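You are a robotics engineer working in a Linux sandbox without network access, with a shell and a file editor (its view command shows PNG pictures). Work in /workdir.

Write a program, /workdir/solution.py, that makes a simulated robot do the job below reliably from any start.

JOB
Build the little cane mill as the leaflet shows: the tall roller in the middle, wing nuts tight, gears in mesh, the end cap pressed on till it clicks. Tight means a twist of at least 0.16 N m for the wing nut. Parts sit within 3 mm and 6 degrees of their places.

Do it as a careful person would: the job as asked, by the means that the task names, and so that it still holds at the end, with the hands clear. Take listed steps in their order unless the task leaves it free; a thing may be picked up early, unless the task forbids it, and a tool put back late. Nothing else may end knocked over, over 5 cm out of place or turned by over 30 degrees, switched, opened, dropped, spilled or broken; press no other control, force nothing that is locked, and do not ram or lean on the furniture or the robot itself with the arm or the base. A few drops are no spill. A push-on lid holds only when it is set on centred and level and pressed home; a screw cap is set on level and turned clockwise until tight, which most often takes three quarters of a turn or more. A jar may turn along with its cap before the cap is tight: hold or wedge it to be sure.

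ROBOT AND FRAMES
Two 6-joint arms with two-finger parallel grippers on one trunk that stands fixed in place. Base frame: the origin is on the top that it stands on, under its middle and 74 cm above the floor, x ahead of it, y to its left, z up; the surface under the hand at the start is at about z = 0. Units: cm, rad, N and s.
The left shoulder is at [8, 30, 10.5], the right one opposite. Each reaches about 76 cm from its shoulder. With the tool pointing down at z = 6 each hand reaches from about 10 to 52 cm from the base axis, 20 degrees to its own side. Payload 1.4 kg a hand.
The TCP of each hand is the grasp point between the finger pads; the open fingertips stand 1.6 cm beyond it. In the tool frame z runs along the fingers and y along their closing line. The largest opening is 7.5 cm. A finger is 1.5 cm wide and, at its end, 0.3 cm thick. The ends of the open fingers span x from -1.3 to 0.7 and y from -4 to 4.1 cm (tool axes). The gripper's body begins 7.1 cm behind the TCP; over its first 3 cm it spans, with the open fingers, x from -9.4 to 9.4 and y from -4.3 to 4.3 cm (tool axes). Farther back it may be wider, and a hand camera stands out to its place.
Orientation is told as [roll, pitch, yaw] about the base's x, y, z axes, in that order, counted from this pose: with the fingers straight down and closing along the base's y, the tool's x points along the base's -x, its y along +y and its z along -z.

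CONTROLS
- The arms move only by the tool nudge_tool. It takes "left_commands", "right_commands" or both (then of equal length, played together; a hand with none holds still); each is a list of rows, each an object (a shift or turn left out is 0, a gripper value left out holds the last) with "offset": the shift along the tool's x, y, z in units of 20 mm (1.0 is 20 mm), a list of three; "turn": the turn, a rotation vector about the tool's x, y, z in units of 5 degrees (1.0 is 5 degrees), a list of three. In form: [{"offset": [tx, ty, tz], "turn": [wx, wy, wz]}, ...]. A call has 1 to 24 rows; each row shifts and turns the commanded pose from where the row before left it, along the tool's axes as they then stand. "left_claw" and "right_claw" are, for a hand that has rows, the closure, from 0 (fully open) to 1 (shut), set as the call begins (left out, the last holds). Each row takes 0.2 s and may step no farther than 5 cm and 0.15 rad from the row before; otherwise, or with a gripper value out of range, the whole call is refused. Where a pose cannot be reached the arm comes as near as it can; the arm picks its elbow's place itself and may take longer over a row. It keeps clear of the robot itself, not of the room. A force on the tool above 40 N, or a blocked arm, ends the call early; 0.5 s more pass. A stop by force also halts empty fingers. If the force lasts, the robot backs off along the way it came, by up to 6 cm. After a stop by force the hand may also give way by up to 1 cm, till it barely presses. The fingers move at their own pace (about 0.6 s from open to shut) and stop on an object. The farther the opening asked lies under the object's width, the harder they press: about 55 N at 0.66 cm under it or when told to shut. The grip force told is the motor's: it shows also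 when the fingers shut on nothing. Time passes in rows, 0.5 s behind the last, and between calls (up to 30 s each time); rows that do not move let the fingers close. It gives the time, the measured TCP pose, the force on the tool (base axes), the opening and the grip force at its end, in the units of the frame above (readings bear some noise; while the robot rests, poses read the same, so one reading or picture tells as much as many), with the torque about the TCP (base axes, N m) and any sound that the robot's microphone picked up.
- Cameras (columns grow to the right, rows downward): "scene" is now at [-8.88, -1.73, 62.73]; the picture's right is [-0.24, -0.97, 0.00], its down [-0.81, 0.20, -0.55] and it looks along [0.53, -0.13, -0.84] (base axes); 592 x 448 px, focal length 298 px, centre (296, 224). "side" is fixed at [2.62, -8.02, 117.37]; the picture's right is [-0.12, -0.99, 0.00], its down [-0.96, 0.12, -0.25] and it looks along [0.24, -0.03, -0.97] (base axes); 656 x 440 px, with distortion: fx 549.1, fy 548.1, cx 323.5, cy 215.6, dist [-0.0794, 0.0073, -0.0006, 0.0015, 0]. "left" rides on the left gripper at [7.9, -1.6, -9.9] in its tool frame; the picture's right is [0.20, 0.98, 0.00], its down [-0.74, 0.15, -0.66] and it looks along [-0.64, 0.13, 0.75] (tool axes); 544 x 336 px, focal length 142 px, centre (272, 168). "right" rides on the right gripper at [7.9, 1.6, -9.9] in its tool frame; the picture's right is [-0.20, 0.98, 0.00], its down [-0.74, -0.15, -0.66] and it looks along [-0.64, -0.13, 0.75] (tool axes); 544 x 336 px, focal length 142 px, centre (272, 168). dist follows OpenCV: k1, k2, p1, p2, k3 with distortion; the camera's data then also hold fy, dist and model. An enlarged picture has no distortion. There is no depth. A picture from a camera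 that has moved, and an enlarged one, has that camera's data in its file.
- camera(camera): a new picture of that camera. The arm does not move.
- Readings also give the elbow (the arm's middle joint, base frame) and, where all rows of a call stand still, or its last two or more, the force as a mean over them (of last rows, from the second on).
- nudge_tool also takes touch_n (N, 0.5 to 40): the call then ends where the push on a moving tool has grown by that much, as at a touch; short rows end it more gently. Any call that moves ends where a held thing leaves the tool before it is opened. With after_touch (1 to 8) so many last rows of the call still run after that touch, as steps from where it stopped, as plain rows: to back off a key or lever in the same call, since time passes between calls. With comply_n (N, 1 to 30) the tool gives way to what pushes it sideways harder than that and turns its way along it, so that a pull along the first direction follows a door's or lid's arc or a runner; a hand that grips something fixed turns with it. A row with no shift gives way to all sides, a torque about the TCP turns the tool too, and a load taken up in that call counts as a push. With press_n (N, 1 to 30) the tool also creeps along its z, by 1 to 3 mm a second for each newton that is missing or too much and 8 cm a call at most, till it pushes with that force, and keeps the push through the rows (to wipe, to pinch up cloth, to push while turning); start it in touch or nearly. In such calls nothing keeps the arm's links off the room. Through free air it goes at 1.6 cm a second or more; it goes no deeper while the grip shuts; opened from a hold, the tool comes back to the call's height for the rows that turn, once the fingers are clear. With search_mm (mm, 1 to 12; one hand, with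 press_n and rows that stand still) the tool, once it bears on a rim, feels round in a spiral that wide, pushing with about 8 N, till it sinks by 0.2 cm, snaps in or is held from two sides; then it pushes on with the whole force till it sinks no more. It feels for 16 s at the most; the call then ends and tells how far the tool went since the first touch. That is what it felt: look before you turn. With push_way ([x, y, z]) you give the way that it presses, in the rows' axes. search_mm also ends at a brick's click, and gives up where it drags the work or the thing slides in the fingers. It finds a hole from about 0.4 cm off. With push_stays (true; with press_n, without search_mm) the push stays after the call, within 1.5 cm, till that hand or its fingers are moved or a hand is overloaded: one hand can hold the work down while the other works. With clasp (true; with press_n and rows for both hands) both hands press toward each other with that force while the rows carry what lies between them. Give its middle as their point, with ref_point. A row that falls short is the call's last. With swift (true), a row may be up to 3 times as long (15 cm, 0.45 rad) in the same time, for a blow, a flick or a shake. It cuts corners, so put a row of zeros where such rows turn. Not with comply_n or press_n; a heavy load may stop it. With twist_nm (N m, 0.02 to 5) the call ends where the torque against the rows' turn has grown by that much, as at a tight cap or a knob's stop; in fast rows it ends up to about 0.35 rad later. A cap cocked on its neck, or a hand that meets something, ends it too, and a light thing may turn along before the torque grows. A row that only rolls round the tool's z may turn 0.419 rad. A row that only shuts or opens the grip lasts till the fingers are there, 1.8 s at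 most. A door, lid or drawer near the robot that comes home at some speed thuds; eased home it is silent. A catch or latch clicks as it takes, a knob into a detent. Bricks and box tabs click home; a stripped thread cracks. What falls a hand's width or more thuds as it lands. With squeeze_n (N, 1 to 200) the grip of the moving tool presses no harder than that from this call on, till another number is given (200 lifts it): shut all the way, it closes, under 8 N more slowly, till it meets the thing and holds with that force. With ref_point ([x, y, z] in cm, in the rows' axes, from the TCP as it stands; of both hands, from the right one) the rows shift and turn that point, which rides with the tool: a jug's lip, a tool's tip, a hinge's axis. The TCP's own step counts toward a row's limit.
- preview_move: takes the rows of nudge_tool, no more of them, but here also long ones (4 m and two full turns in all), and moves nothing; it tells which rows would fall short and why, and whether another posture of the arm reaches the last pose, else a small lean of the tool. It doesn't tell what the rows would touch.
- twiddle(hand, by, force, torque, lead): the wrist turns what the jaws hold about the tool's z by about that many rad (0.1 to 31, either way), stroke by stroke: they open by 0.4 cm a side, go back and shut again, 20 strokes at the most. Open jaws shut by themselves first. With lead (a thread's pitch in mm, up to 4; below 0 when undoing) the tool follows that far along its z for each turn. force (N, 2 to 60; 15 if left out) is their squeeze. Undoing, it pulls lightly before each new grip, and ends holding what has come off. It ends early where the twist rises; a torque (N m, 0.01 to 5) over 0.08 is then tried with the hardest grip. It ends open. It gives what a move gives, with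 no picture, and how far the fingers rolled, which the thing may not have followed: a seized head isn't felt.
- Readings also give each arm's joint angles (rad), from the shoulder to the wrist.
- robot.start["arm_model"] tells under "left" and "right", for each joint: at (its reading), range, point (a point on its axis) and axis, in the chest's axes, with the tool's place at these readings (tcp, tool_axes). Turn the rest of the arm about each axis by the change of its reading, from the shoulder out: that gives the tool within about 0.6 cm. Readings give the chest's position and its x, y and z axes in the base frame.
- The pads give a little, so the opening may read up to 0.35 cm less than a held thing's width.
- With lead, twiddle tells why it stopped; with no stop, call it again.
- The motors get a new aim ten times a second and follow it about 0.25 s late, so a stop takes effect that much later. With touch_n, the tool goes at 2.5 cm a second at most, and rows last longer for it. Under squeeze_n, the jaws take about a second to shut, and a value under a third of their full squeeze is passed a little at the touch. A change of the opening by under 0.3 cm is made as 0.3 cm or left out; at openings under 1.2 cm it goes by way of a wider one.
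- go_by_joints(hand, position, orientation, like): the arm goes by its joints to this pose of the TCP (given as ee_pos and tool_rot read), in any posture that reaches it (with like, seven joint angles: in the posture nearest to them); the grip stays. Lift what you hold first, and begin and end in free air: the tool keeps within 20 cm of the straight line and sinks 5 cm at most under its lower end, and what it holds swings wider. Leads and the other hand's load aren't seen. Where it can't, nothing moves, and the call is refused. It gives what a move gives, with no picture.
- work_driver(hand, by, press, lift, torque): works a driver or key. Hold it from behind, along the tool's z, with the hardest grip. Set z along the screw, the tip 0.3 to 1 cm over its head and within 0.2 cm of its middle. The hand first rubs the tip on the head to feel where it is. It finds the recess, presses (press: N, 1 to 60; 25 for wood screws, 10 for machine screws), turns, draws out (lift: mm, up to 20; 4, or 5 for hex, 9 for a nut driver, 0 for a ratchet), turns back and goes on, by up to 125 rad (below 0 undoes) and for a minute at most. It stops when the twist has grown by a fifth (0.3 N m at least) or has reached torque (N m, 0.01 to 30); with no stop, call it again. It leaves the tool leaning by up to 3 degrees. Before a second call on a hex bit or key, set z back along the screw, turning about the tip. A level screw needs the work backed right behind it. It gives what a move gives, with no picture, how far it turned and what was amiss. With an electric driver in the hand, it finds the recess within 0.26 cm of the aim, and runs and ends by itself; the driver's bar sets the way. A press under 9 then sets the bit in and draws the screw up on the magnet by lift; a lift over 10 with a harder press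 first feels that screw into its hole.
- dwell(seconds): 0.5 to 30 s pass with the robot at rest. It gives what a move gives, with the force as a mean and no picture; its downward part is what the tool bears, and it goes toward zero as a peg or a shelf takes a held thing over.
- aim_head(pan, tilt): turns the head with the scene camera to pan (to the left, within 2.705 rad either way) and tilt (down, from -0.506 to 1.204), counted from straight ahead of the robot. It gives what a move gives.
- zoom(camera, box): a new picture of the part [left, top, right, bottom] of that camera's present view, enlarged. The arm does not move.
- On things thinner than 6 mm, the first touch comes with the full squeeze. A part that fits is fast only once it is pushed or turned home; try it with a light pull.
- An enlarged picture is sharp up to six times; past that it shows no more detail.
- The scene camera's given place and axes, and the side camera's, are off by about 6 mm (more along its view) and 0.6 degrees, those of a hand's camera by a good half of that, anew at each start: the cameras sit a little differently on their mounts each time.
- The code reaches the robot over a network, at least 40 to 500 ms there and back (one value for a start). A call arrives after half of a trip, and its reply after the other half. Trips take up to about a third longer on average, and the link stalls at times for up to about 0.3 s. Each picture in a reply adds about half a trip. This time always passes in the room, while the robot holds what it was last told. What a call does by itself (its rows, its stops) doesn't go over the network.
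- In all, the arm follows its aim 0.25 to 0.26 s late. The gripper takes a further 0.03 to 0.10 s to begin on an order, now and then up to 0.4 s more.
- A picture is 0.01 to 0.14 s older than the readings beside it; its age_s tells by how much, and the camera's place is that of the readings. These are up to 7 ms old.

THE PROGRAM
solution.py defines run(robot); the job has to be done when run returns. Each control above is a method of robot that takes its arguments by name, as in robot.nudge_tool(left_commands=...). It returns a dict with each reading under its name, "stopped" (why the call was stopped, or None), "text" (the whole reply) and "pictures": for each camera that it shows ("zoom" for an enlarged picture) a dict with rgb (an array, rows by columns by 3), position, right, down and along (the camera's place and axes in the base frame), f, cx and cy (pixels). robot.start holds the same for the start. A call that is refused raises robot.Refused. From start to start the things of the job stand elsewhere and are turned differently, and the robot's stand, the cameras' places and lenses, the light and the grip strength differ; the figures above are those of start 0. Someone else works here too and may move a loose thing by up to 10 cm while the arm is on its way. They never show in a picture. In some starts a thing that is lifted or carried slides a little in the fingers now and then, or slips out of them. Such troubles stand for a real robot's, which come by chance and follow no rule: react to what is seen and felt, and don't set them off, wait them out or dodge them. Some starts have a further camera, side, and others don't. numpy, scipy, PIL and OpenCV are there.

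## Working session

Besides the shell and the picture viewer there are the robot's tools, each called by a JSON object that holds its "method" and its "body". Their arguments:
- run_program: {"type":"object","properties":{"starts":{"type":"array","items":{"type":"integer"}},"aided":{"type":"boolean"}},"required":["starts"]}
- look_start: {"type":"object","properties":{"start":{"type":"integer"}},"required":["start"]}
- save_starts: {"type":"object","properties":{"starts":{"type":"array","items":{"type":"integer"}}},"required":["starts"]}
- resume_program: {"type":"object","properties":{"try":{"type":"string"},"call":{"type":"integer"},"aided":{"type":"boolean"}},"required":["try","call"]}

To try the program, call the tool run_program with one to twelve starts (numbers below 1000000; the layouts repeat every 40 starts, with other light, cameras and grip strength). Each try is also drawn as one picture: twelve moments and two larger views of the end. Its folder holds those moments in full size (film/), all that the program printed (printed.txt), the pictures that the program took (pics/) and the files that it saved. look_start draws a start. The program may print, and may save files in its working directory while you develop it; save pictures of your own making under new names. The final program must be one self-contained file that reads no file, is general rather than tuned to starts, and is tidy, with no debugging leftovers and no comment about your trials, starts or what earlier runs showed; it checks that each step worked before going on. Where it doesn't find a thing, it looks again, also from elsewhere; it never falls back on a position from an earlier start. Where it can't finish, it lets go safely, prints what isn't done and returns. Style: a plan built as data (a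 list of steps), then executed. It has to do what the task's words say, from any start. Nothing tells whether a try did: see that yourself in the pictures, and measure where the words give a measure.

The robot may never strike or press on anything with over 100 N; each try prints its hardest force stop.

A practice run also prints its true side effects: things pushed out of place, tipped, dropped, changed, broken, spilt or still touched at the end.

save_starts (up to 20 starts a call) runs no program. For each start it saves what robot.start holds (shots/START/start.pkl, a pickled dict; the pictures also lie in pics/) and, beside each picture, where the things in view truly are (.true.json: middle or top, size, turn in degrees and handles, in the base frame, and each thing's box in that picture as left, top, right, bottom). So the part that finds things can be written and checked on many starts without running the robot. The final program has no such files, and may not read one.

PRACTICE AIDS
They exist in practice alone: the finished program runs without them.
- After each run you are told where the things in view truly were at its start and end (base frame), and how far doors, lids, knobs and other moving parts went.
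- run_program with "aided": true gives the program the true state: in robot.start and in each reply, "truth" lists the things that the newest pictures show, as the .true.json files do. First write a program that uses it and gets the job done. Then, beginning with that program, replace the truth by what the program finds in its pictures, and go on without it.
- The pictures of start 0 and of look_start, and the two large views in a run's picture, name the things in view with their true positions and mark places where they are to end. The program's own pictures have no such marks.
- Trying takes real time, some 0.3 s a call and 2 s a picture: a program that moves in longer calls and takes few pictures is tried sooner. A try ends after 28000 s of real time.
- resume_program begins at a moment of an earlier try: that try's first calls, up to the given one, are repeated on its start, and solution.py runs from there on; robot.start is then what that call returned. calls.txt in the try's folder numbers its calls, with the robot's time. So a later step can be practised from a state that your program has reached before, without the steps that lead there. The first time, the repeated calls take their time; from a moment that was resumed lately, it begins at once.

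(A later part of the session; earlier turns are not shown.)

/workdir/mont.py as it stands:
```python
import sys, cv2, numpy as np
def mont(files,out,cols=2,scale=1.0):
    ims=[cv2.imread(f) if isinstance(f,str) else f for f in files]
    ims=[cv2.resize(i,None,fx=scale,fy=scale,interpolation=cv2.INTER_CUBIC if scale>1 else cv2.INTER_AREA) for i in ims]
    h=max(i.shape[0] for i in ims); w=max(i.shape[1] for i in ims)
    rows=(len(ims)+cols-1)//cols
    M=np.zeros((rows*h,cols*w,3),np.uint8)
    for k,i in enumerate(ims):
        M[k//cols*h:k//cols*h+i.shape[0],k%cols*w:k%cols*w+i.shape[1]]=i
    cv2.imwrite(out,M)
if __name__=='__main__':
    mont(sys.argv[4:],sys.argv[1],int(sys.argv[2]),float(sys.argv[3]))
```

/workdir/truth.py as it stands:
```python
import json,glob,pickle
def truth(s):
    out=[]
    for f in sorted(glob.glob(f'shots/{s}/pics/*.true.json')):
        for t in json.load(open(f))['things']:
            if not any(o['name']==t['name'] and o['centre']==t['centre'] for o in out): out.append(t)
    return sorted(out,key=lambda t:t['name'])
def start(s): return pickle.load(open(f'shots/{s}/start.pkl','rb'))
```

```bash
cd /workdir && cat src/c_fit.py src/d_kit.py
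```

```text
# ---------------------------------------------------------------- fitting shapes to pictures


class View:
    """A picture with the pose C of its camera, and what may hide things in it: (shape, pose) pairs."""

    def __init__(self, picture, C, camera="", covers=()):
        self.rgb = np.ascontiguousarray(picture["rgb"][..., :3])
        self.f, self.centre = picture["f"], np.array([picture["cx"], picture["cy"]]) - 0.5
        self.C, self.camera, self.covers = C, camera, list(covers)
        self.size = np.array(self.rgb.shape[1::-1])
        self._levels = {}

    def level(self, blur):
        """Brightness and two colour differences, smoothed."""
        if blur not in self._levels:
            mix = np.array([[0.33, 0.4, 0.27], [0.6, -0.6, 0.0], [0.25, 0.35, -0.6]], np.float32)
            self._levels[blur] = cv2.GaussianBlur(self.rgb.astype(np.float32) @ mix.T, (0, 0), blur)
        return self._levels[blur]

    def pixels(self, seen):
        """Pixels of points given in the camera's frame."""
        return self.f * seen[..., :2] / np.maximum(seen[..., 2:], 0.5) + self.centre

    def project(self, pts):
        return self.pixels(apply(inv(self.C), pts))

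    def rays(self, uv):
        flat = (np.asarray(uv, float) - self.centre) / self.f
        return np.concatenate([flat, np.ones(flat.shape[:-1] + (1,))], -1) @ self.C[:3, :3].T

    def on_plane(self, uv, z):
        way = self.rays(uv)
        return self.C[:3, 3] + way * ((z - self.C[2, 3]) / way[..., 2])[..., None]

    def inside(self, uv, margin=3):
        return ((uv > margin) & (uv < self.size - 1 - margin)).all(-1)


def camera_pose(picture):
    R = np.column_stack([picture["right"], picture["down"], picture["along"]])
    left, _, right = np.linalg.svd(R)
    return pose(picture["position"], left @ right)


def covered(pts, eye, covers, grow=0.05):
    """Which world points the (shape, pose) pairs hide from the eye."""
    hidden = np.zeros(len(pts), bool)
    if not len(pts):
        return hidden
    way = eye - pts
    square = (way * way).sum(1)
    for shape, T in covers:
        off = apply(T, shape.centre) - pts
        t = np.clip((off * way).sum(1) / square, 0, 1)
        near = ~hidden & (np.linalg.norm(off - t[:, None] * way, axis=1) < shape.radius + 0.3)
        if near.any():
            lift = pts[near] + way[near] * (0.25 / np.sqrt(square[near]))[:, None]
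            hidden[near] = shape.crossed(apply(inv(T), lift), way[near] @ T[:3, :3], grow)
    return hidden


class Unknown:
    """A pose to be found: a first guess, and how far it may shift (cm) and turn (degrees)."""

    def __init__(self, T, shift, turn, axes=None, about=None):
        self.guess = self.T = T
        axes = np.eye(3) if axes is None else axes
        self.about = T[:3, 3] if about is None else np.asarray(about, float)
        self.spread = np.zeros((6, 6))
        self.spread[:3, :3] = axes * shift
        self.spread[3:, 3:] = axes * np.multiply(turn, DEG)

    def at(self, x):
        d = self.spread @ x
        return shifted(turned(self.guess, d[3:], self.about), d[:3])


class Sighting:
    """A shape in a view. Its pose and the camera's are chains of fixed and unknown poses."""

    def __init__(self, view, shape, links, camera=None, covers=(), most=450, weight=1.0):
        self.view, self.shape, self.links = view, shape, links
        self.camera = camera or [view.C]
        self.covers, self.most, self.weight = list(covers), most, weight

    @staticmethod
    def _product(links):
        T = np.eye(4)
        for link in links:
            T = T @ (link.T if isinstance(link, Unknown) else link)
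        return T

    def relative(self):
        return inv(self._product(self.camera)) @ self._product(self.links)

    def trace(self):
        """The visible edge points in the camera's frame, their pixels, normals and paints."""
        view, C, T = self.view, self._product(self.camera), self._product(self.links)
        M = inv(C) @ T
        eye = inv(M)[:3, 3]
        spacing = self.shape.step * view.f / max(np.linalg.norm(eye - self.shape.centre), 5)
        pts, dirs, paints = self.shape.edges_from(eye, max(1, int(2.5 / spacing)))
        seen, dirs = apply(M, pts), dirs @ M[:3, :3].T
        uv = view.pixels(seen)
        along = dirs[:, :2] - seen[:, :2] * dirs[:, 2:] / np.maximum(seen[:, 2:], 0.5)
        length = np.linalg.norm(along, axis=1)
        keep = np.flatnonzero((seen[:, 2] > 2) & view.inside(uv) & (length > 0.2))
        keep = keep[~covered(apply(T, pts[keep]), C[:3, 3], self.covers)]
        keep = keep[~covered(apply(view.C, seen[keep]), view.C[:3, 3], view.covers, 0.15)]
        if len(keep) > self.most:
            keep = keep[np.linspace(0, len(keep) - 1, self.most).astype(int)]
        along = along[keep] / length[keep, None]
        return seen[keep], uv[keep], np.column_stack([-along[:, 1], along[:, 0]]), paints[keep]


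PROFILE = 14


def edge_profiles(view, uv, normals, paints, pitch):
    """How strong an edge of the right direction is at each step along the normals, from 0 to 1."""
    image = view.level(0.7 if pitch < 1.3 else 1.2 if pitch < 2.6 else 2.4)
    steps = np.arange(-PROFILE - 1, PROFILE + 2) * pitch
    along = np.column_stack([normals[:, 1], -normals[:, 0]]) * max(1.6, pitch)
    at = uv[:, None, None] + along[:, None, None] * np.array([-1, 0, 1])[:, None, None]
    at = (at + normals[:, None, None] * steps[:, None]).reshape(len(uv), -1, 2).astype(np.float32)
    strip = cv2.remap(image, at, None, cv2.INTER_LINEAR, borderMode=cv2.BORDER_REPLICATE)
    strip = strip.reshape(len(uv), 3, -1, 3)
    light = strip[:, 1, 1:-1, 0]
    strip = strip * CHANNEL_WEIGHTS[paints][:, None, None]
    across = np.linalg.norm((strip[:, :, 2:] - strip[:, :, :-2]).mean(1), axis=-1) / (2 * min(pitch, 1.5))
    askew = np.linalg.norm(strip[:, 2, 1:-1] - strip[:, 0, 1:-1], axis=-1) / (2 * max(1.6, pitch))
    clutter = ndimage.uniform_filter1d(askew, 7, axis=1)
    clean = np.maximum(across - 0.7 * askew, 0)
    return across, clean / (clean + 1.5 + 0.02 * light + 1.5 * clutter)


def edge_peaks(across, strength):
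    """Sub-step places of the edges along each profile, and their strengths (0 where there is none)."""
    low, mid, high = across[:, :-2], across[:, 1:-1], across[:, 2:]
    peak = (mid >= low) & (mid > high)
    bend = np.where(peak, low - 2 * mid + high, -1) - 1e-6
    places = np.arange(-PROFILE + 1, PROFILE) + np.where(peak, 0.5 * (low - high) / bend, 0)
    nearby = ndimage.maximum_filter1d(mid, 9, axis=1) + 1e-6
    return places, np.where(peak, strength[:, 1:-1] ** 2 * np.sqrt(mid / nearby), 0)


class Fit:
    """Moves the unknown poses till the shapes' edges lie on those of the pictures."""

    def __init__(self, sightings, unknowns):
        self.sightings, self.unknowns = sightings, unknowns
        self.x = np.zeros(6 * len(unknowns))
        self.cov = np.eye(len(self.x))
        self.rng = np.random.default_rng(0)
        self.support, self.counts = [0.0] * len(sightings), [0] * len(sightings)

    def _set(self, x):
        for i, unknown in enumerate(self.unknowns):
            unknown.T = unknown.at(x[6 * i:6 * i + 6])

    def _twists(self):
        """For each sighting, how its shape moves in the camera's frame with each parameter."""
        now = [inv(s.relative()) for s in self.sightings]
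        twists = np.zeros((len(now), 6, len(self.x)))
        for k in range(len(self.x)):
            self._set(self.x + 1e-4 * (np.arange(len(self.x)) == k))
            for i, s in enumerate(self.sightings):
                D = s.relative() @ now[i]
                twists[i, :, k] = D[0, 3], D[1, 3], D[2, 3], D[2, 1], D[0, 2], D[1, 0]
        self._set(self.x)
        return twists * 1e4

    def _measure(self, spread):
        """Edge profiles of all sightings, wide enough for that covariance, and their Jacobians."""
        rows = []
        for i, (s, twist) in enumerate(zip(self.sightings, self._twists())):
            seen, uv, normals, paints = s.trace()
            self.counts[i] = len(uv)
            if not len(uv):
                continue
            push = np.column_stack([normals, -(normals * seen[:, :2]).sum(1) / seen[:, 2]]) * s.view.f / seen[:, 2:]
            J = np.hstack([push, cross(seen, push)]) @ twist
            reach = 2.5 * np.sqrt(((J @ spread) * J).sum(1).mean())
            pitch = float(np.clip(reach / PROFILE, 0.8, 8))
            places, power = edge_peaks(*edge_profiles(s.view, uv, normals, paints, pitch))
            rows.append((J / pitch, places, power, np.full(len(uv), s.weight), np.full(len(uv), i)))
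        return [np.concatenate(column) for column in zip(*rows)] if rows else None

    def _search(self, J, places, power, weight, spread):
        """The best step among random ones, drawn ever closer round the best so far."""
        few = slice(None, None, max(1, len(J) // 500))
        field = np.pad(ndimage.gaussian_filter1d(power[few], 0.9, axis=1) * 2.25, ((0, 0), (1, 1)))
        field = (np.minimum(field, 0.6) * weight[few, None]).astype(np.float32)
        Jf, base = J[few].astype(np.float32), np.arange(len(field))[:, None] * field.shape[1]
        root = np.linalg.cholesky(spread + 1e-9 * np.eye(len(spread)))

        def merit(steps):
            index = np.clip(Jf @ steps.T.astype(np.float32) + PROFILE + 0.5, 0, field.shape[1] - 1).astype(np.int32)
            return field.ravel()[base + index].sum(0) - 0.002 * len(field) * ((self.x + steps) ** 2).sum(1)

        pool = np.vstack([0 * self.x, self.rng.standard_normal((1500, len(self.x))) @ root.T])
        for scale, kept in ((0.5, 40), (0.3, 20), (0.2, 12), (0.1, 6)):
            best = pool[np.argsort(-merit(pool))[:kept]]
            noise = self.rng.standard_normal((kept * (700 // kept), len(self.x))) @ root.T
            pool = np.vstack([best, np.repeat(best, 700 // kept, 0) + scale * noise])
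        return pool[np.argmax(merit(pool))]

    def _settle(self, J, places, power, weight, step, widths):
        for width in widths:
            pull = power * np.exp(-0.5 * ((places - (J @ step)[:, None]) / width) ** 2)
            target = places[np.arange(len(J)), pull.argmax(1)]
            w = weight * pull.max(1) / (pull.max(1) + 0.15) / (2.5 * width) ** 2
            H = J.T @ (J * w[:, None]) + np.eye(len(step))
            step = np.linalg.solve(H, J.T @ (w * target) - self.x)
        self.cov = np.linalg.inv(H)
        return step

    def run(self, scales=(1.0, 0.35, 0.0)):
        """One round for each scale of the search (in units of the first guess's spread; 0: none)."""
        for scale in scales:
            spread = scale ** 2 * np.eye(len(self.x)) + (0 if scale else 0.0)
            measured = self._measure(spread)
            if measured is None:
                break
            J, places, power, weight, owner = measured
            step = self._search(J, places, power, weight, spread) if scale else 0 * self.x
            step = self._settle(J, places, power, weight, step, (1.6, 1.2, 1.2, 0.9, 0.9, 0.9))
            self.x = self.x + step
            self._set(self.x)
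            hits = (np.sqrt(power) * np.exp(-0.5 * ((places - (J @ step)[:, None]) / 1.2) ** 2)).max(1)
            self.support = [hits[owner == i].mean() if n else 0.0 for i, n in enumerate(self.counts)]
        return self

    @property
    def score(self):
        return float(np.dot(self.support, self.counts) / max(sum(self.counts), 1))

    def doubt(self, unknown):
        """The standard deviations of an unknown's shift and turn."""
        i = 6 * self.unknowns.index(unknown)
        return np.sqrt(np.diag(unknown.spread @ self.cov[i:i + 6, i:i + 6] @ unknown.spread.T))




# ---------------------------------------------------------------- the kit
# The world frame has its origin under the middle of the mill's foot, on the board; x points away
# from the spout. A part's frame has its origin at the bottom of its axis and z up, as it is built in.

TABLE = -1.2
BOARD = (-12.45, 20.55, -44.0, 44.0)
SHAFTS, STUDS, HOLDERS = (-5.0, 0.0, 5.0), (-10.8, 10.8), ((14.0, 20.0), (14.0, 29.0), (14.0, 38.0))
STUD_TOP = 12.9


def polygon(r, n, first=0.0):
    a = first + np.arange(n) * 2 * math.pi / n
    return np.column_stack([r * np.cos(a), r * np.sin(a)])


def at_height(outline, z):
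    return [(*p, z) for p in outline]


def foot_shape():
    s = Shape(0.2, COLOURED)
    s.box(-5.8, 5.8, -12.8, 12.8, 0, 1.0, False)
    s.box(-8.5, -5.6, -1.6, 1.6, 0, 1.7, False)
    corners = np.array([(-5.8, -2), (-5.8, -12.8), (5.8, -12.8), (5.8, 12.8), (-5.8, 12.8), (-5.8, 2)])
    for a, b in zip(corners, corners[1:]):
        low, high = np.minimum(a, b) - 0.2, np.maximum(a, b) + 0.2
        s.box(low[0], high[0], low[1], high[1], 0, 2.0, False)
        s.rod((*a, 2.0), (*b, 2.0), 0.2, paint=OUTLINE)
    for y in SHAFTS:
        s.drum(1.7, 1.0, 2.5, (0, y), (False, True), False, 0.12)
        s.circle(0.92, 2.35, (0, y), (1.07, 2.5), 0.12)
    for y in STUDS:
        s.drum(1.3, 1.0, 2.5, (0, y), (False, True), False, 0.12)
        s.drum(0.39, 2.5, STUD_TOP - 0.05, (0, y), (False, False))
        s.circle(0.3, STUD_TOP, (0, y))
    return s.finish()


def board_shape():
    s, (x0, x1, y0, y1) = Shape(0.5, COLOURED), BOARD
    for inset, z in ((0.22, 0.08), (0.0, -0.28)):
        s.loop(at_height([(x0 + inset, y0 + inset), (x1 - inset, y0 + inset), (x1 - inset, y1 - inset),
                          (x0 + inset, y1 - inset)], z))
    s.step = 0.2
    for at in HOLDERS:
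        s.drum(2.2, 0, 2.1, at, (False, True))
        s.circle(0.61, 2.1, at)
    for y in (-8.0, 8.0):
        s.box(12.2, 17.8, y - 0.5, y + 0.5, 0, 0.8, False)
    return s.finish()


def leaflet_shape():
    s, section = Shape(0.6), [(0, 0), (14.9, 25.7), (19, 0)]
    s.block([(x, -21, z) for x, z in section], [(x, 21, z) for x, z in section], False)
    s.loop([(0, -21, 0.1), (0, 21, 0.1), (14.9, 21, 25.7), (14.9, -21, 25.7)])
    return s.finish()


def heap_shape(radius):
    s = Shape()
    s.drum(radius, 0, 6.0)
    s.drum(0.65 * radius, 6.0, 11.0)
    return s.finish()


def bush_shape():
    s = Shape(0.08, COLOURED)
    s.drum(0.78, 0, 0.2, rims=(True, False), sides=False)
    s.drum(0.89, 0.11, 1.5)
    s.drum(1.39, 1.5, 2.3)
    s.circle(0.63, 0)
    s.circle(0.77, 2.3)
    s.circle(0.63, 2.13, mouth=(0.77, 2.3))
    return s.finish()


def roller_shape(top, tip=None):
    s = Shape(0.12)
    s.drum(0.46, 0, 0.2, rims=(True, False), sides=False)
    s.drum(0.59, 0.13, 2.0)
    s.drum(2.31, 2.0, 8.5)
    s.drum(0.59, 8.5, 9.5)
    s.drum(0.54, 9.5, top - 0.15, rims=(False, False))
    s.drum(0.39, top - 0.2, top, rims=(False, True), sides=False)
    if tip:
        s.drum(0.29, top, tip)
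    return s.finish()


def shaft_shape(top):
    """The six-sided upper end of a roller."""
    s = Shape(0.06)
    s.prism(polygon(0.577, 6), 9.5, top - 0.17, False)
    for corner in polygon(0.577, 6):
        s.line((*corner, 9.6), (*corner, top - 0.17))
    s.loop(at_height(polygon(0.577, 6), top - 0.17))
    s.loop(at_height(polygon(0.41, 6), top))
    return s.finish()


def spacer_shape():
    s = Shape(0.1)
    s.drum(0.9, 0, 7.5)
    for z, depth in ((0, 0.15), (7.5, -0.15)):
        s.circle(0.44, z + depth, mouth=(0.6, z), step=0.05)
    return s.finish()


def bridge_shape():
    s = Shape(0.2, COLOURED)
    s.box(-2.3, 2.3, -12.5, 12.5, 0, 1.0)
    for y in SHAFTS + STUDS:
        s.circle(0.61 if y in SHAFTS else 0.4, 1.0, (0, y), step=0.1)
    return s.finish()


def nut_shape():
    s = Shape(0.06, COLOURED)
    s.drum(0.9, 0, 1.1)
    s.circle(0.42, 1.1)
    s.circle(0.42, 0)
    wing = [(0.7, 0.15), (1.35, 0.4), (2.08, 1.2), (2.07, 1.92), (1.59, 2.1), (0.67, 1.06)]
    for k in (1, -1):
        s.block([(k * x, -0.17, z) for x, z in wing], [(k * x, 0.17, z) for x, z in wing])
    return s.finish()


def gear_shape():
    s = Shape(0.1)
    s.drum(2.1, 0, 1.2, rims=(False, False), sides=False)
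    s.drum(1.19, 1.2, 2.37, rims=(False, True))
    tooth = [(2.05, -0.275), (2.5, -0.235), (2.85, -0.085), (2.85, 0.085), (2.5, 0.235), (2.05, 0.275)]
    for k in range(12):
        low, high = (apply(spin(k * 30 * DEG), at_height(tooth, z)) for z in (0, 1.2))
        s.block(low, high, False)
        for i in range(5):
            s.line(low[i], low[i + 1])
            s.line(high[i], high[i + 1])
        s.line(low[2], high[2])
        s.line(low[3], high[3])
        s.line(high[5], apply(spin(30 * DEG), high[0]))
    s.step = 0.04
    s.loop(at_height(polygon(0.612, 6), 2.4))
    s.loop(at_height(polygon(0.612, 6), 0))
    return s.finish()


def crank_shape():
    s = Shape(0.15, COLOURED)
    s.box(0.9, 13.9, -0.75, 0.75, 0.4, 1.2)
    s.drum(1.1, 1.2, 6.5, (13.3, 0))
    s.drum(0.78, 6.5, 7.0, (13.3, 0), (False, True), False)
    s.step = 0.07
    s.drum(1.2, 0, 1.6)
    s.loop(at_height(polygon(0.612, 6, 30 * DEG), 1.6))
    return s.finish()


def cap_shape():
    s = Shape(0.07, COLOURED)
    s.drum(1.1, 0, 1.21)
    s.drum(0.79, 1.2, 1.5, rims=(False, True), sides=False)
    s.circle(0.43, 0)
    return s.finish()


def plain_shape(*drums):
    s = Shape(0.3)
    for r, z0, z1 in drums:
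        s.drum(r, z0, z1)
    return s.finish()


@dataclass
class Hold:
    """Where a part may be gripped: a point, the width there and the closing lines' headings (degrees)."""
    point: tuple
    width: float
    headings: tuple = (0,)
    cost: float = 0.0


@dataclass
class Kind:
    """A kind of part. It looks the same after 1/turns of a turn round its axis (24: it is round)."""
    name: str
    count: int
    colour: str
    shape: Shape
    turns: int
    holds: list
    tilts: tuple
    solid: Shape = None

    def __post_init__(self):
        self.solid = self.solid or self.shape
        self.middle = self.shape.centre
        skin = np.vstack([self.solid.samples[:, :3]] + [self._skin(rod) for rod in self.solid.rods])
        self.skin = skin[np.unique(np.round(skin / 0.35), axis=0, return_index=True)[1]]

    @staticmethod
    def _skin(rod):
        rings = np.linspace(0, rod[6], max(2, round(rod[6] / 0.7)))
        return np.array([(*(rod[:2] + p), rod[2] + z) for z in rings for p in polygon(rod[7], round(6 + 6 * rod[7]))])


def along_axis(width, heights, cost=0.0):
    return [Hold((0, 0, z), width, cost=cost) for z in heights]


BUSH = Kind("bush", 3, "bronze", bush_shape(), 24, along_axis(2.8, [1.9]), (0, 180, 72, 90, 35))
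SIDE_ROLLER = Kind("side roller", 2, "steel", roller_shape(11.8), 24,
                   along_axis(4.65, [4.0, 5.3, 6.5, 7.5]) + along_axis(1.0, [10.7], 1.0), (0, 90, 101, 80))
KING_ROLLER = Kind("king roller", 1, "steel", roller_shape(14.2, 15.1), 24,
                   along_axis(4.65, [4.0, 5.3, 6.5, 7.5]) + along_axis(1.0, [10.7, 12.0], 1.0), (0, 90, 101, 80))
SPACER = Kind("spacer", 2, "grey", spacer_shape(), 24, along_axis(1.8, [3.8, 5.0, 6.2]), (0, 90))
BRIDGE = Kind("bridge", 1, "red", bridge_shape(), 2,
              [Hold((0, y, 0.5), 4.6, cost=0.1 * abs(y)) for y in (-5, -2.5, 0, 2.5, 5)], (0,))
NUT = Kind("wing nut", 2, "bronze", nut_shape(), 2,
           [Hold((0, 0, 0.6), 1.8, (90,)), Hold((0, 0, 1.5), 4.15, (0,), 1.0)], (0, 25, 48, 90, 125, 180))
GEAR = Kind("gear", 3, "black", gear_shape(), 6, [Hold((0, 0, 1.9), 2.4, (0, 15, 30, 45))], (0, 16, 180, 145),
            plain_shape((2.85, 0, 1.2), (1.2, 1.2, 2.4)))
CRANK = Kind("crank", 1, "red", crank_shape(), 1,
             [Hold((0, 0, 0.9), 2.4, (90, 270)), Hold((3.0, 0, 0.8), 1.5, (90, 270), 0.5)], (0,))
CAP = Kind("end cap", 1, "yellow", cap_shape(), 24, along_axis(2.2, [0.75]), (0, 180, 90, 45))
KINDS = [BRIDGE, CRANK, GEAR, BUSH, NUT, CAP, KING_ROLLER, SIDE_ROLLER, SPACER]

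FOOT_SHAPE, BOARD_SHAPE, LEAFLET_SHAPE = foot_shape(), board_shape(), leaflet_shape()
SHAFT_SHAPES = {SIDE_ROLLER.name: shaft_shape(11.8), KING_ROLLER.name: shaft_shape(14.2)}


def ground(pts):
    """The height of the board or the table under points."""
    x0, x1, y0, y1 = BOARD
    x, y = pts[..., 0], pts[..., 1]
    return np.where((x > x0) & (x < x1) & (y > y0) & (y < y1), 0.0, TABLE)


def ground_distance(pts):
    x0, x1, y0, y1 = BOARD
    x, y, z = pts[..., 0], pts[..., 1], pts[..., 2]
    beyond = np.maximum(np.maximum(x0 - x, x - x1), np.maximum(y0 - y, y - y1))
    to_board = np.where(beyond > 0, np.hypot(beyond, np.maximum(z, 0)), z)
    return np.minimum(to_board, z - TABLE)


def resting(kind, R, xy):
    """The pose of a part with that orientation and its middle over xy, let down on the board or table."""
    T = pose(np.array([xy[0], xy[1], 0.0]) - R @ kind.middle, R)
    skin = apply(T, kind.skin)
    return shifted(T, Z * (ground(skin) - skin[:, 2]).max())
```

```bash
cd /workdir && cat src/e_arm.py src/f_world.py lib.py dev.py
```

```text
# ---------------------------------------------------------------- the hands' and arms' bodies

OPEN = 7.5
CAMERA_BOX = {"left": (8.25, -1.7, -10.3), "right": (8.25, 1.7, -10.3)}


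def finger_thickness(z):
    return float(np.interp(z, [-4.5, -2.0, 0.0, 1.6], [2.4, 1.4, 0.7, 0.3]))


def finger_shape(sign):
    """A finger in the tool's frame, with its pad at y = 0."""
    s = Shape(0.3)
    for outline in ([(0.65, 1.6), (-0.7, 1.6), (-4.5, -2.4), (-4.5, -6.3), (0.9, -6.3)],
                    [(-4.5, -2.4), (-9.5, -4.5), (-9.5, -6.3), (-4.5, -6.3)]):
        s.block([(x, 0, z) for x, z in outline], [(x, sign * finger_thickness(z), z) for x, z in outline], False)
    return s.finish()


def palm_shape():
    s = Shape(0.3)
    s.box(-9.6, 1.0, -4.4, 4.4, -8.3, -5.3, False)
    s.drum(3.1, -19.0, -8.3, (-HAND_OFFSET, 0))
    return s.finish()


FINGER_SHAPES, PALM_SHAPE = {sign: finger_shape(sign) for sign in (1, -1)}, palm_shape()


def hand_covers(T, opening):
    fingers = [(shape, T @ pose(Y * sign * opening / 2)) for sign, shape in FINGER_SHAPES.items()]
    return fingers + [(PALM_SHAPE, T)]


@lru_cache(maxsize=None)
def hand_balls(side, opening):
    """Balls (x, y, z, radius) that fill a hand, in the tool's frame."""
    balls = []
    for z in (1.42, 1.0, 0.55, 0.05, -0.5, -1.15, -1.9, -2.75, -3.7, -4.7):
        r = finger_thickness(z) / 2
        back = np.interp(z, [-4.5, -2.4, 1.6], [-9.5, -4.5, -0.7]) + 1.1 * r
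        for x in np.linspace(back, 0.7 - 0.8 * r, min(6, round((0.7 - back) / 0.45))):
            balls += [(x, sign * (opening / 2 + r), z, r) for sign in (1, -1)]
    balls += [(x, y, -6.9, 1.7) for x in np.linspace(-8.2, -0.4, 5) for y in (-3.1, -1.0, 1.0, 3.1)]
    balls += [(-HAND_OFFSET, 0, z, 3.2) for z in (-10, -13, -16)] + [(-8, 0, -9.5, 1.7)]
    balls += [(*p, 0.9) for p in np.linspace((-0.5, 0, -11.5), CAMERA_BOX[side], 7)[:-1]]
    return np.array(balls + [(*CAMERA_BOX[side], 1.9)])


def link_ends(points, axes):
    """The thick parts of an arm as (from, to, radius)."""
    base, shoulder, elbow, bend, wrist = (points[..., i, :] for i in range(5))
    motor = wrist - 7.0 * axes[..., 4, :]
    return [(base - 8 * Z, shoulder, 4.5), (shoulder, elbow, 4.2), (elbow, bend, 4.2), (bend, motor, 3.8),
            (wrist, motor, 3.3)]


# ---------------------------------------------------------------- an arm: its errors and its moves

ERROR_SIZES = np.r_[[0.7] * 3, [0.8 * DEG] * 3, [2.0 * DEG] * 6, [0.25] * 3, [0.35 * DEG] * 3, [0.5 * DEG] * 3]


class Trouble(Exception):
    """A step went otherwise than planned."""


class Link:
    """The robot, with its latest readings."""

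    def __init__(self, robot):
        self.robot, self.last = robot, robot.start

    def call(self, name, **arguments):
        try:
            reply = getattr(self.robot, name)(**arguments)
        except self.robot.Refused as refusal:
            raise Trouble(f"{name} was refused: {refusal}") from refusal
        if "left_ee_pos" in reply:
            self.last = reply
        return reply


def rows_through(poses):
    steps = [inv(A) @ B for A, B in zip(poses, poses[1:])]
    return [{"offset": (D[:3, 3] / 2).tolist(), "turn": (rotvec(D) / (5 * DEG)).tolist()} for D in steps]


class Arm:
    """One arm. Its methods take true poses in the world; the readings differ from those by
    errors of its stand, joints and camera mount, which it learns from pictures of the mill."""

    def __init__(self, link, side):
        self.link, self.side = link, side
        self.stand = np.eye(4)
        self.drawn_mount = inv(self.read()) @ camera_pose(link.robot.start["pictures"][side])
        self.errors, self.sights = np.zeros(len(ERROR_SIZES)), []
        self.held, self.in_hand, self.asked_opening = None, None, OPEN

    # ---- where it is

    def read(self):
        return read_pose(self.link.last, self.side)

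    @property
    def q(self):
        return joints_for(self.side, self.read())[0]

    @property
    def opening(self):
        return float(self.link.last[self.side + "_grip_width"])

    @property
    def base(self):
        e = self.errors
        return self.stand @ shifted(turned(np.eye(4), e[3:6], ARM_BASE[self.side]), e[:3])

    @property
    def mount(self):
        return self.drawn_mount @ pose(self.errors[12:15], rot(self.errors[15:18]))

    def _slack(self, q):
        """By how much the true joint angles exceed the readings: offsets, and sag under the arm's weight."""
        lean = np.sin(np.cumsum(q[..., 1:4], -1) - [0, FOREARM_BEND, FOREARM_BEND])
        load = np.cumsum((lean * [1.0, 0.6, 0.2])[..., ::-1], -1)[..., ::-1]
        slack = np.broadcast_to(self.errors[6:12], q.shape).copy()
        slack[..., 1:4] += load * self.errors[18:21]
        return slack

    def chain(self, q):
        points, axes, T = chain(self.side, q + self._slack(q))
        base = self.base
        return apply(base, points), axes @ base[:3, :3].T, base @ T

    def tool_at(self, q):
        return self.chain(np.asarray(q, float))[2]

    @property
    def tool(self):
        return self.tool_at(self.q)

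    def joints(self, T):
        """The readings at which the tool has these poses, and how far inside the limits they lie."""
        true, room = joints_for(self.side, inv(self.base) @ T)
        q = true - self._slack(true - self._slack(true))
        room = np.minimum(room, np.minimum(q - JOINT_LOW, JOINT_HIGH - q).min(-1))
        return q, np.minimum(room, q[..., 2] - FOREARM_BEND - 0.25)

    def covers(self):
        """The arm as things that hide others in a picture."""
        points, axes, T = self.chain(self.q)
        links = Shape()
        for a, b, r in link_ends(points, axes):
            along = 0.8 * r * unit(b - a)
            links.rod(a - along, b + along, r + 0.8)
        box = apply(T, CAMERA_BOX[self.side])
        links.rod(apply(T, (-1, 0, -11.5)), box, 1.0)
        links.rod(box - 1.6 * T[:3, 2], box + 1.6 * T[:3, 2], 1.8)
        return [(links.finish(), np.eye(4))] + hand_covers(T, self.opening)

    def learn(self, q, C, about, cov):
        """Take in that the camera was seen at C at these readings; cov is that of a twist round `about`."""
        floor = np.diag([0.06] * 3 + [0.12 * DEG] * 3) ** 2
        self.sights.append((q, C, about, np.linalg.inv(np.linalg.cholesky(cov + floor))))
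        qs, seen, abouts, whiten = (np.array(column) for column in zip(*self.sights))
        unseen = np.linalg.inv(seen)

        def misfit(x):
            self.errors = x * ERROR_SIZES
            D = self.tool_at(qs) @ self.mount @ unseen
            shift = np.einsum("nij,nj->ni", D[:, :3, :3], abouts) + D[:, :3, 3] - abouts
            twist = np.hstack([shift, Rotation.from_matrix(D[:, :3, :3]).as_rotvec()])
            return np.r_[np.einsum("nij,nj->ni", whiten, twist).ravel(), x]

        best = optimize.least_squares(misfit, self.errors / ERROR_SIZES, loss="soft_l1", f_scale=2.0, max_nfev=12)
        misfit(best.x)

    # ---- moving

    def send(self, rows, opening=None, **options):
        """Play rows; returns the last reply. Ends at the first call that is stopped."""
        if opening is not None:
            self.asked_opening = opening
            options[self.side + "_claw"] = float(np.clip(1 - opening / OPEN, 0, 1))
        for first in range(0, len(rows), 24):
            reply = self.link.call("nudge_tool", **{self.side + "_commands": rows[first:first + 24]}, **options)
            if reply["stopped"]:
                break
        return reply

    def rows_along(self, path, pace=1.0):
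        """Rows for a path of joint readings, slower near its ends and corners."""
        poses = [chain(self.side, path[0])[2]]
        for a, b in zip(path, path[1:]):
            T = chain(self.side, np.linspace(a, b, 41))[2]
            turn = Rotation.from_matrix(T[:-1, :3, :3].transpose(0, 2, 1) @ T[1:, :3, :3]).magnitude()
            effort = np.maximum(np.linalg.norm(np.diff(T[:, :3, 3], axis=0), axis=1) / 4.2, turn / 0.14)
            done = np.r_[0, np.cumsum(effort / pace + 1e-9)]
            count = math.ceil(done[-1] + 1.0)
            speed = np.minimum(np.minimum(np.arange(count) + 1, np.arange(count, 0, -1)) / 2, 1)
            shares = np.interp(np.cumsum(speed) / speed.sum() * done[-1], done, np.linspace(0, 1, 41))
            poses += list(chain(self.side, a + np.outer(shares, b - a))[2])
        return rows_through(poses)

    def follow(self, path, opening=None, pace=1.0):
        reply = self.send(self.rows_along(path, pace), opening)
        if reply["stopped"] or gap(self.read(), chain(self.side, path[-1])[2])[0] > 2.0:
            raise Trouble(f"the {self.side} arm fell short of its way ({reply['stopped']})")

    def rows_to(self, targets, step=1.5):
        """Rows along straight lines through true poses."""
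        poses, A = [self.read()], self.tool
        for B in targets:
            far, turn = gap(A, B)
            count = max(1, math.ceil(max(far / step, turn / 0.12)))
            line = np.array([blend(A, B, (i + 1) / count) for i in range(count)])
            poses += list(chain(self.side, self.joints(line)[0])[2])
            A = B
        return rows_through(poses)

    def glide(self, *targets, step=1.5, **options):
        return self.send(self.rows_to(targets, step), **options)

    def settle(self, T, within=0.06, tries=3):
        """Correct the pose till the readings agree with T."""
        for _ in range(tries):
            far, turn = gap(self.tool, T)
            if far < within and turn < 5 * within * DEG + 0.2 * DEG:
                return
            self.glide(T)

    def set_opening(self, opening, **options):
        return self.send([{}], opening, **options)


# ---------------------------------------------------------------- what stands where, and room to move

FAR = 3.0


@dataclass(eq=False)
class Part:
    kind: Kind
    T: np.ndarray
    seat: np.ndarray = None

    @property
    def middle(self):
        return apply(self.T, self.kind.middle)

    @property
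    def tilt(self):
        return angle_between(self.T[:3, 2], Z)


class World:
    def __init__(self):
        self.parts, self.arms = [], {}
        self.fixtures = [(FOOT_SHAPE, np.eye(4)), (BOARD_SHAPE, np.eye(4))]
        self.stand = []

    def loose(self, kind=None):
        return [p for p in self.parts if p.seat is None and (kind is None or p.kind is kind)]

    def solids(self, without=()):
        """Everything but the arms, as (shape, pose) pairs."""
        held = [arm.held for arm in self.arms.values()]
        return self.fixtures + [(p.kind.solid, p.T) for p in self.parts if p not in without and p not in held]

    def distance(self, pts, solids, reach=FAR):
        """How far points (n, 3) lie from the ground and the solids; true up to `reach` (a number or one each)."""
        best = ground_distance(pts)
        if not len(pts):
            return best
        low, high, most = pts.min(0), pts.max(0), np.max(reach)
        reach = np.broadcast_to(reach, len(pts))
        for shape, T in solids:
            centre, half = apply(T, shape.centre), np.abs(T[:3, :3]) @ shape.half
            if (centre + half + most < low).any() or (centre - half - most > high).any():
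                continue
            near = np.flatnonzero(pts[:, 2] < centre[2] + half[2] + reach)
            for axis in (1, 0):
                near = near[abs(pts[near, axis] - centre[axis]) < half[axis] + reach[near]]
            for some in np.array_split(near, len(near) // 20000 + 1) if len(near) else ():
                best[some] = np.minimum(best[some], shape.distance(apply(inv(T), pts[some])))
        return best

    def clearance(self, T, balls, solids, reach=FAR):
        """For each pose (n, 4, 4) of a set of balls, the least gap between them and the solids."""
        pts = balls[:, :3] @ T[:, :3, :3].transpose(0, 2, 1) + T[:, None, :3, 3]
        radii = np.tile(balls[:, 3], len(T))
        gaps = self.distance(pts.reshape(-1, 3), solids, radii + reach) - radii
        return np.minimum(gaps.reshape(len(T), len(balls)).min(1, initial=reach), reach)

    def arm_clearance(self, arm, q, opening, without=(), load=None, reach=FAR):
        """For readings (n, 6), the least gap round the arm, its hand and the balls that it carries."""
        points, axes, T = arm.chain(q)
        solids = self.solids(without) + self.stand
        balls = hand_balls(arm.side, round(opening, 1))
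        gaps = self.clearance(T, balls if load is None else np.vstack([balls, load]), solids, reach)
        ends = link_ends(points, axes)
        for (a, b, r), count in zip(ends[2:], (5, 3, 3)):
            pts = np.linspace(a, b, count).reshape(-1, 3)
            gaps = np.minimum(gaps, self.distance(pts, solids, r + reach).reshape(count, -1).min(0) - r)
        outer = np.array([CAMERA_BOX[arm.side], (0, 0, 0), (-8, 3, -6.5), (-8, -3, -6.5), (0, 4, -6), (0, -4, -6)])
        outer = outer @ T[:, :3, :3].transpose(0, 2, 1) + T[:, None, :3, 3]
        for a, b, r in ends[:2]:
            along, off = (b - a)[:, None], outer - a[:, None]
            share = np.clip((off * along).sum(-1) / (along * along).sum(-1), 0, 1)
            gaps = np.minimum(gaps, np.linalg.norm(off - share[..., None] * along, axis=-1).min(1) - r - 3.0)
        return gaps

    def find_path(self, arm, goal, opening):
        """Joint readings from where the arm is to the goal, clear of everything."""
        start, load = arm.q, None
        if arm.held:
            load = np.column_stack([apply(arm.in_hand, arm.held.kind.skin[::2]), np.full(len(arm.held.kind.skin[::2]), 0.1)])
        ends = np.array([start, goal])
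        end_gaps, end_places = self.arm_clearance(arm, ends, opening, load=load), arm.tool_at(ends)[:, :3, 3]

        def length(a, b):
            return float(np.linalg.norm((a - b) * [45, 45, 35, 20, 18, 8]))

        def free(a, b):
            q = np.linspace(a, b, math.ceil(length(a, b) / 1.2) + 2)
            away = np.linalg.norm(arm.tool_at(q)[:, None, :3, 3] - end_places, axis=-1)
            needed = np.minimum((0.8 * end_gaps - 0.1 + 0.3 * away).min(1), 2.2)
            return bool((self.arm_clearance(arm, q, opening, load=load) > needed).all())

        def raised(q, count, spread):
            lifts = rng.uniform(0, 1, (count, 1)) * [0, -0.5, -0.15, 0.1, 0, 0]
            vias = np.clip(q + lifts + rng.normal(0, spread, (count, 6)), JOINT_LOW + 0.1, JOINT_HIGH - 0.1)
            vias[:, 2] = np.maximum(vias[:, 2], 0.6)
            roomy = self.arm_clearance(arm, vias, opening, load=load) > 2.3
            return [q] + [via for via in sorted(vias[roomy], key=lambda v: length(q, v))[:14] if free(q, via)]

        if free(start, goal):
            return [start, goal]
        rng = np.random.default_rng(1)
        for count, spread in ((12, 0.04), (40, 0.15), (80, 0.35)):
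            firsts, lasts = raised(start, count, spread), raised(goal, count, spread)
            pairs = sorted(((a, b) for a in firsts for b in lasts),
                           key=lambda ab: length(start, ab[0]) + length(*ab) + length(ab[1], goal))
            for a, b in pairs[1:]:
                if free(a, b):
                    return [start] + [q for q in (a, b) if q is not start and q is not goal] + [goal]
        raise Trouble(f"no free way for the {arm.side} arm")
import glob,pickle,sys,time
sys.path.insert(0,'/workdir')
for _f in sorted(glob.glob('/workdir/src/*.py')): exec(compile(open(_f).read(),_f,'exec'))
from mont import mont
from truth import truth,start
np.set_printoptions(precision=3,suppress=True,linewidth=170)
def draw(sightings,k=2,crop=False,pad=25,size=None):
    v=sightings[0].view; im=cv2.resize(v.rgb[...,::-1],None,fx=k,fy=k,interpolation=cv2.INTER_CUBIC); U=[]
    for s in sightings:
        uv=s.trace()[1]; U.append(uv)
        for p in uv: cv2.circle(im,tuple(((p+.5)*k*16-8).astype(int)),12,(0,255,0),-1,cv2.LINE_AA,4)
    U=np.vstack(U)
    if crop and len(U):
        a=np.maximum((U.min(0)-pad)*k,0).astype(int); b=((U.max(0)+pad)*k).astype(int); im=im[a[1]:b[1],a[0]:b[0]]
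    if size: f=size/max(im.shape[:2]); im=cv2.resize(im,None,fx=f,fy=f,interpolation=cv2.INTER_AREA)
    return im
def bundle(build,D,keys,items,iters=4,pitch=1.0,prior=0.2,quiet=False):
    """items: list of (sighting, unknown or None) ; build(D)->shape shared by those whose .tag is True. Schur on dims."""
    for it in range(iters):
        sh=build(D); alt=[build({**D,k:D[k]+.011}) for k in keys]
        H=np.eye(len(keys))/prior**2; g=np.zeros(len(keys)); sc=[]
        for S,U in items:
            for s in S:
                if getattr(s,'tag',True): s.shape=sh
            f=Fit(S,U); f.run((0,)) ; sc.append(f.score)
            Hs=np.zeros((len(f.x)+len(keys),)*2); gs=np.zeros(len(Hs))
            for s,tw in zip(S,f._twists()):
                seen,uv,n,pa=s.trace()
                if len(uv)<5: continue
                push=np.column_stack([n,-(n*seen[:,:2]).sum(1)/seen[:,2]])*s.view.f/seen[:,2:]
                J=np.hstack([push,cross(seen,push)])@tw; Jd=np.zeros((len(uv),len(keys)))
                if getattr(s,'tag',True):
                  m=s.most; s.most=10**6
                  for j,a in enumerate(alt):
                    s.shape=a; s2,uv2,n2,_=s.trace()
                    d,i=spatial.cKDTree(s2).query(seen); ok=(d<.6*sh.step)&(abs((n2[i]*n).sum(1))>.98)
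                    dd=((uv2[i]-uv)*(n+n2[i]*np.sign((n2[i]*n).sum(1))[:,None])/2).sum(1)/.011
                    Jd[:,j]=np.where(ok&(abs(dd)<3*s.view.f/seen[:,2]),dd,0)
                  s.shape=sh; s.most=m
                pl,pw=edge_peaks(*edge_profiles(s.view,uv,n,pa,pitch)); pl=pl*pitch
                wd=max(1.2,4/(1+it))*pitch
                pull=pw*np.exp(-.5*(pl/wd)**2); t=pl[np.arange(len(uv)),pull.argmax(1)]; w=pull.max(1)/(pull.max(1)+.15)
                A=np.hstack([J,Jd]); Hs+=A.T@(A*w[:,None]); gs+=A.T@(w*t)
            k=len(f.x); Hpp=Hs[:k,:k]+np.eye(k); Hi=np.linalg.inv(Hpp)
            H+=Hs[k:,k:]-Hs[k:,:k]@Hi@Hs[:k,k:]; g+=gs[k:]-Hs[k:,:k]@Hi@gs[:k]
            for u in U: u.guess=u.T
        d=np.linalg.solve(H,g)
        for k,x in zip(keys,d): D[k]=float(D[k]+x)
        if not quiet or it==iters-1: print('%.3f'%np.mean(sc),' '.join('%s=%.3f'%(k,D[k]) for k in keys))
    print('sd',' '.join('%s:%.3f'%(k,x) for k,x in zip(keys,np.sqrt(np.diag(np.linalg.inv(H))))))
    return D
def load(path):
    L=pickle.load(open(path,'rb'))
    for e in L:
        if 'pic' in e and e['pic']['rgb'].ndim<3: e['pic']['rgb']=cv2.imdecode(e['pic']['rgb'],1)
    return L
import time, pickle, sys
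exec(open('/workdir/src/a_geo.py').read())
np.set_printoptions(precision=3,suppress=True,linewidth=170)
def tool(p,tilt=0,az=0,roll=0):
    """tool at p leaning by tilt (deg) toward azimuth az; roll about own z"""
    return pose(p,rot(Z*az*DEG)@rot(-Y*tilt*DEG)@TOOL_DOWN@rot(Z*roll*DEG))
class Dev:
    def __init__(s,robot):
        s.r=robot; s.last=robot.start; s.log=[]; s.f=open('log.txt','w'); s.t0=time.time()
    def p(s,*a): print('%.0f'%(time.time()-s.t0),*a,file=s.f,flush=True)
    def call(s,name,**k):
        r=getattr(s.r,name)(**k)
        if 'left_ee_pos' in r: s.last=r
        return r
    def T(s,side): return read_pose(s.last,side)
    def rows(s,A,poses):
        out=[]
        for B in poses:
            D=inv(A)@B; out.append({'offset':list(D[:3,3]/2),'turn':list(rotvec(D)/(5*DEG))}); A=B
        return out
    def move(s,side,B,step=3.0,joint=False,**k):
        A=s.T(side); d,a=gap(A,B); n=max(1,int(math.ceil(max(d/step,a/0.12))))
        if joint:
            qa,qb=joints_for(side,A)[0],joints_for(side,B)[0]; n=max(n,int(abs(qa-qb).max()/0.07)+1)
            while True:
                P=[chain(side,qa+(qb-qa)*i/n)[2] for i in range(n+1)]
                g=np.array([gap(a,b) for a,b in zip(P,P[1:])])
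                if g[:,0].max()<4.5 and g[:,1].max()<.14: break
                n+=1
            P=P[1:]
        else: P=[blend(A,B,(i+1)/n) for i in range(n)]
        R=s.rows(A,P)
        for i in range(0,len(R),24): r=s.call('nudge_tool',**{side+'_commands':R[i:i+24]},**k)
        s.p('move',side,B[:3,3],'err',np.round(gap(s.T(side),B),3),r['stopped'],[v for k_,v in r.items() if 'reach' in k_])
        return r
    def claw(s,side,c,**k): return s.call('nudge_tool',**{side+'_commands':[{}],side+'_claw':c},**k)
    def keep(s,tag,cam,r):
        p=list(r['pictures'].values())[0]
        s.log.append(dict(tag=tag,cam=cam,pic=p,state={k:v for k,v in s.last.items() if k not in('pictures','text','arm_model')},truth=r.get('truth')))
        return p
    def cam(s,cam,tag=''): return s.keep(tag,cam,s.r.camera(camera=cam))
    def zoom(s,cam,box,tag=''): return s.keep(tag,cam,s.r.zoom(camera=cam,box=[float(b) for b in box]))
    def zoom_at(s,cam,P,k,tag='',full=None):
        p=full or s.r.start['pictures'][cam]; h,w=p['rgb'].shape[:2]
        d=np.asarray(P,float)-p['position']; u=p['cx']+p['f']*(d@p['right'])/(d@p['along']); v=p['cy']+p['f']*(d@p['down'])/(d@p['along'])
        u=min(max(u,w/k/2),w-w/k/2); v=min(max(v,h/k/2),h-h/k/2)
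        return s.zoom(cam,[u-w/k/2,v-h/k/2,u+w/k/2,v+h/k/2],tag)
    def save(s): pickle.dump(s.log,open('data.pkl','wb'))
```

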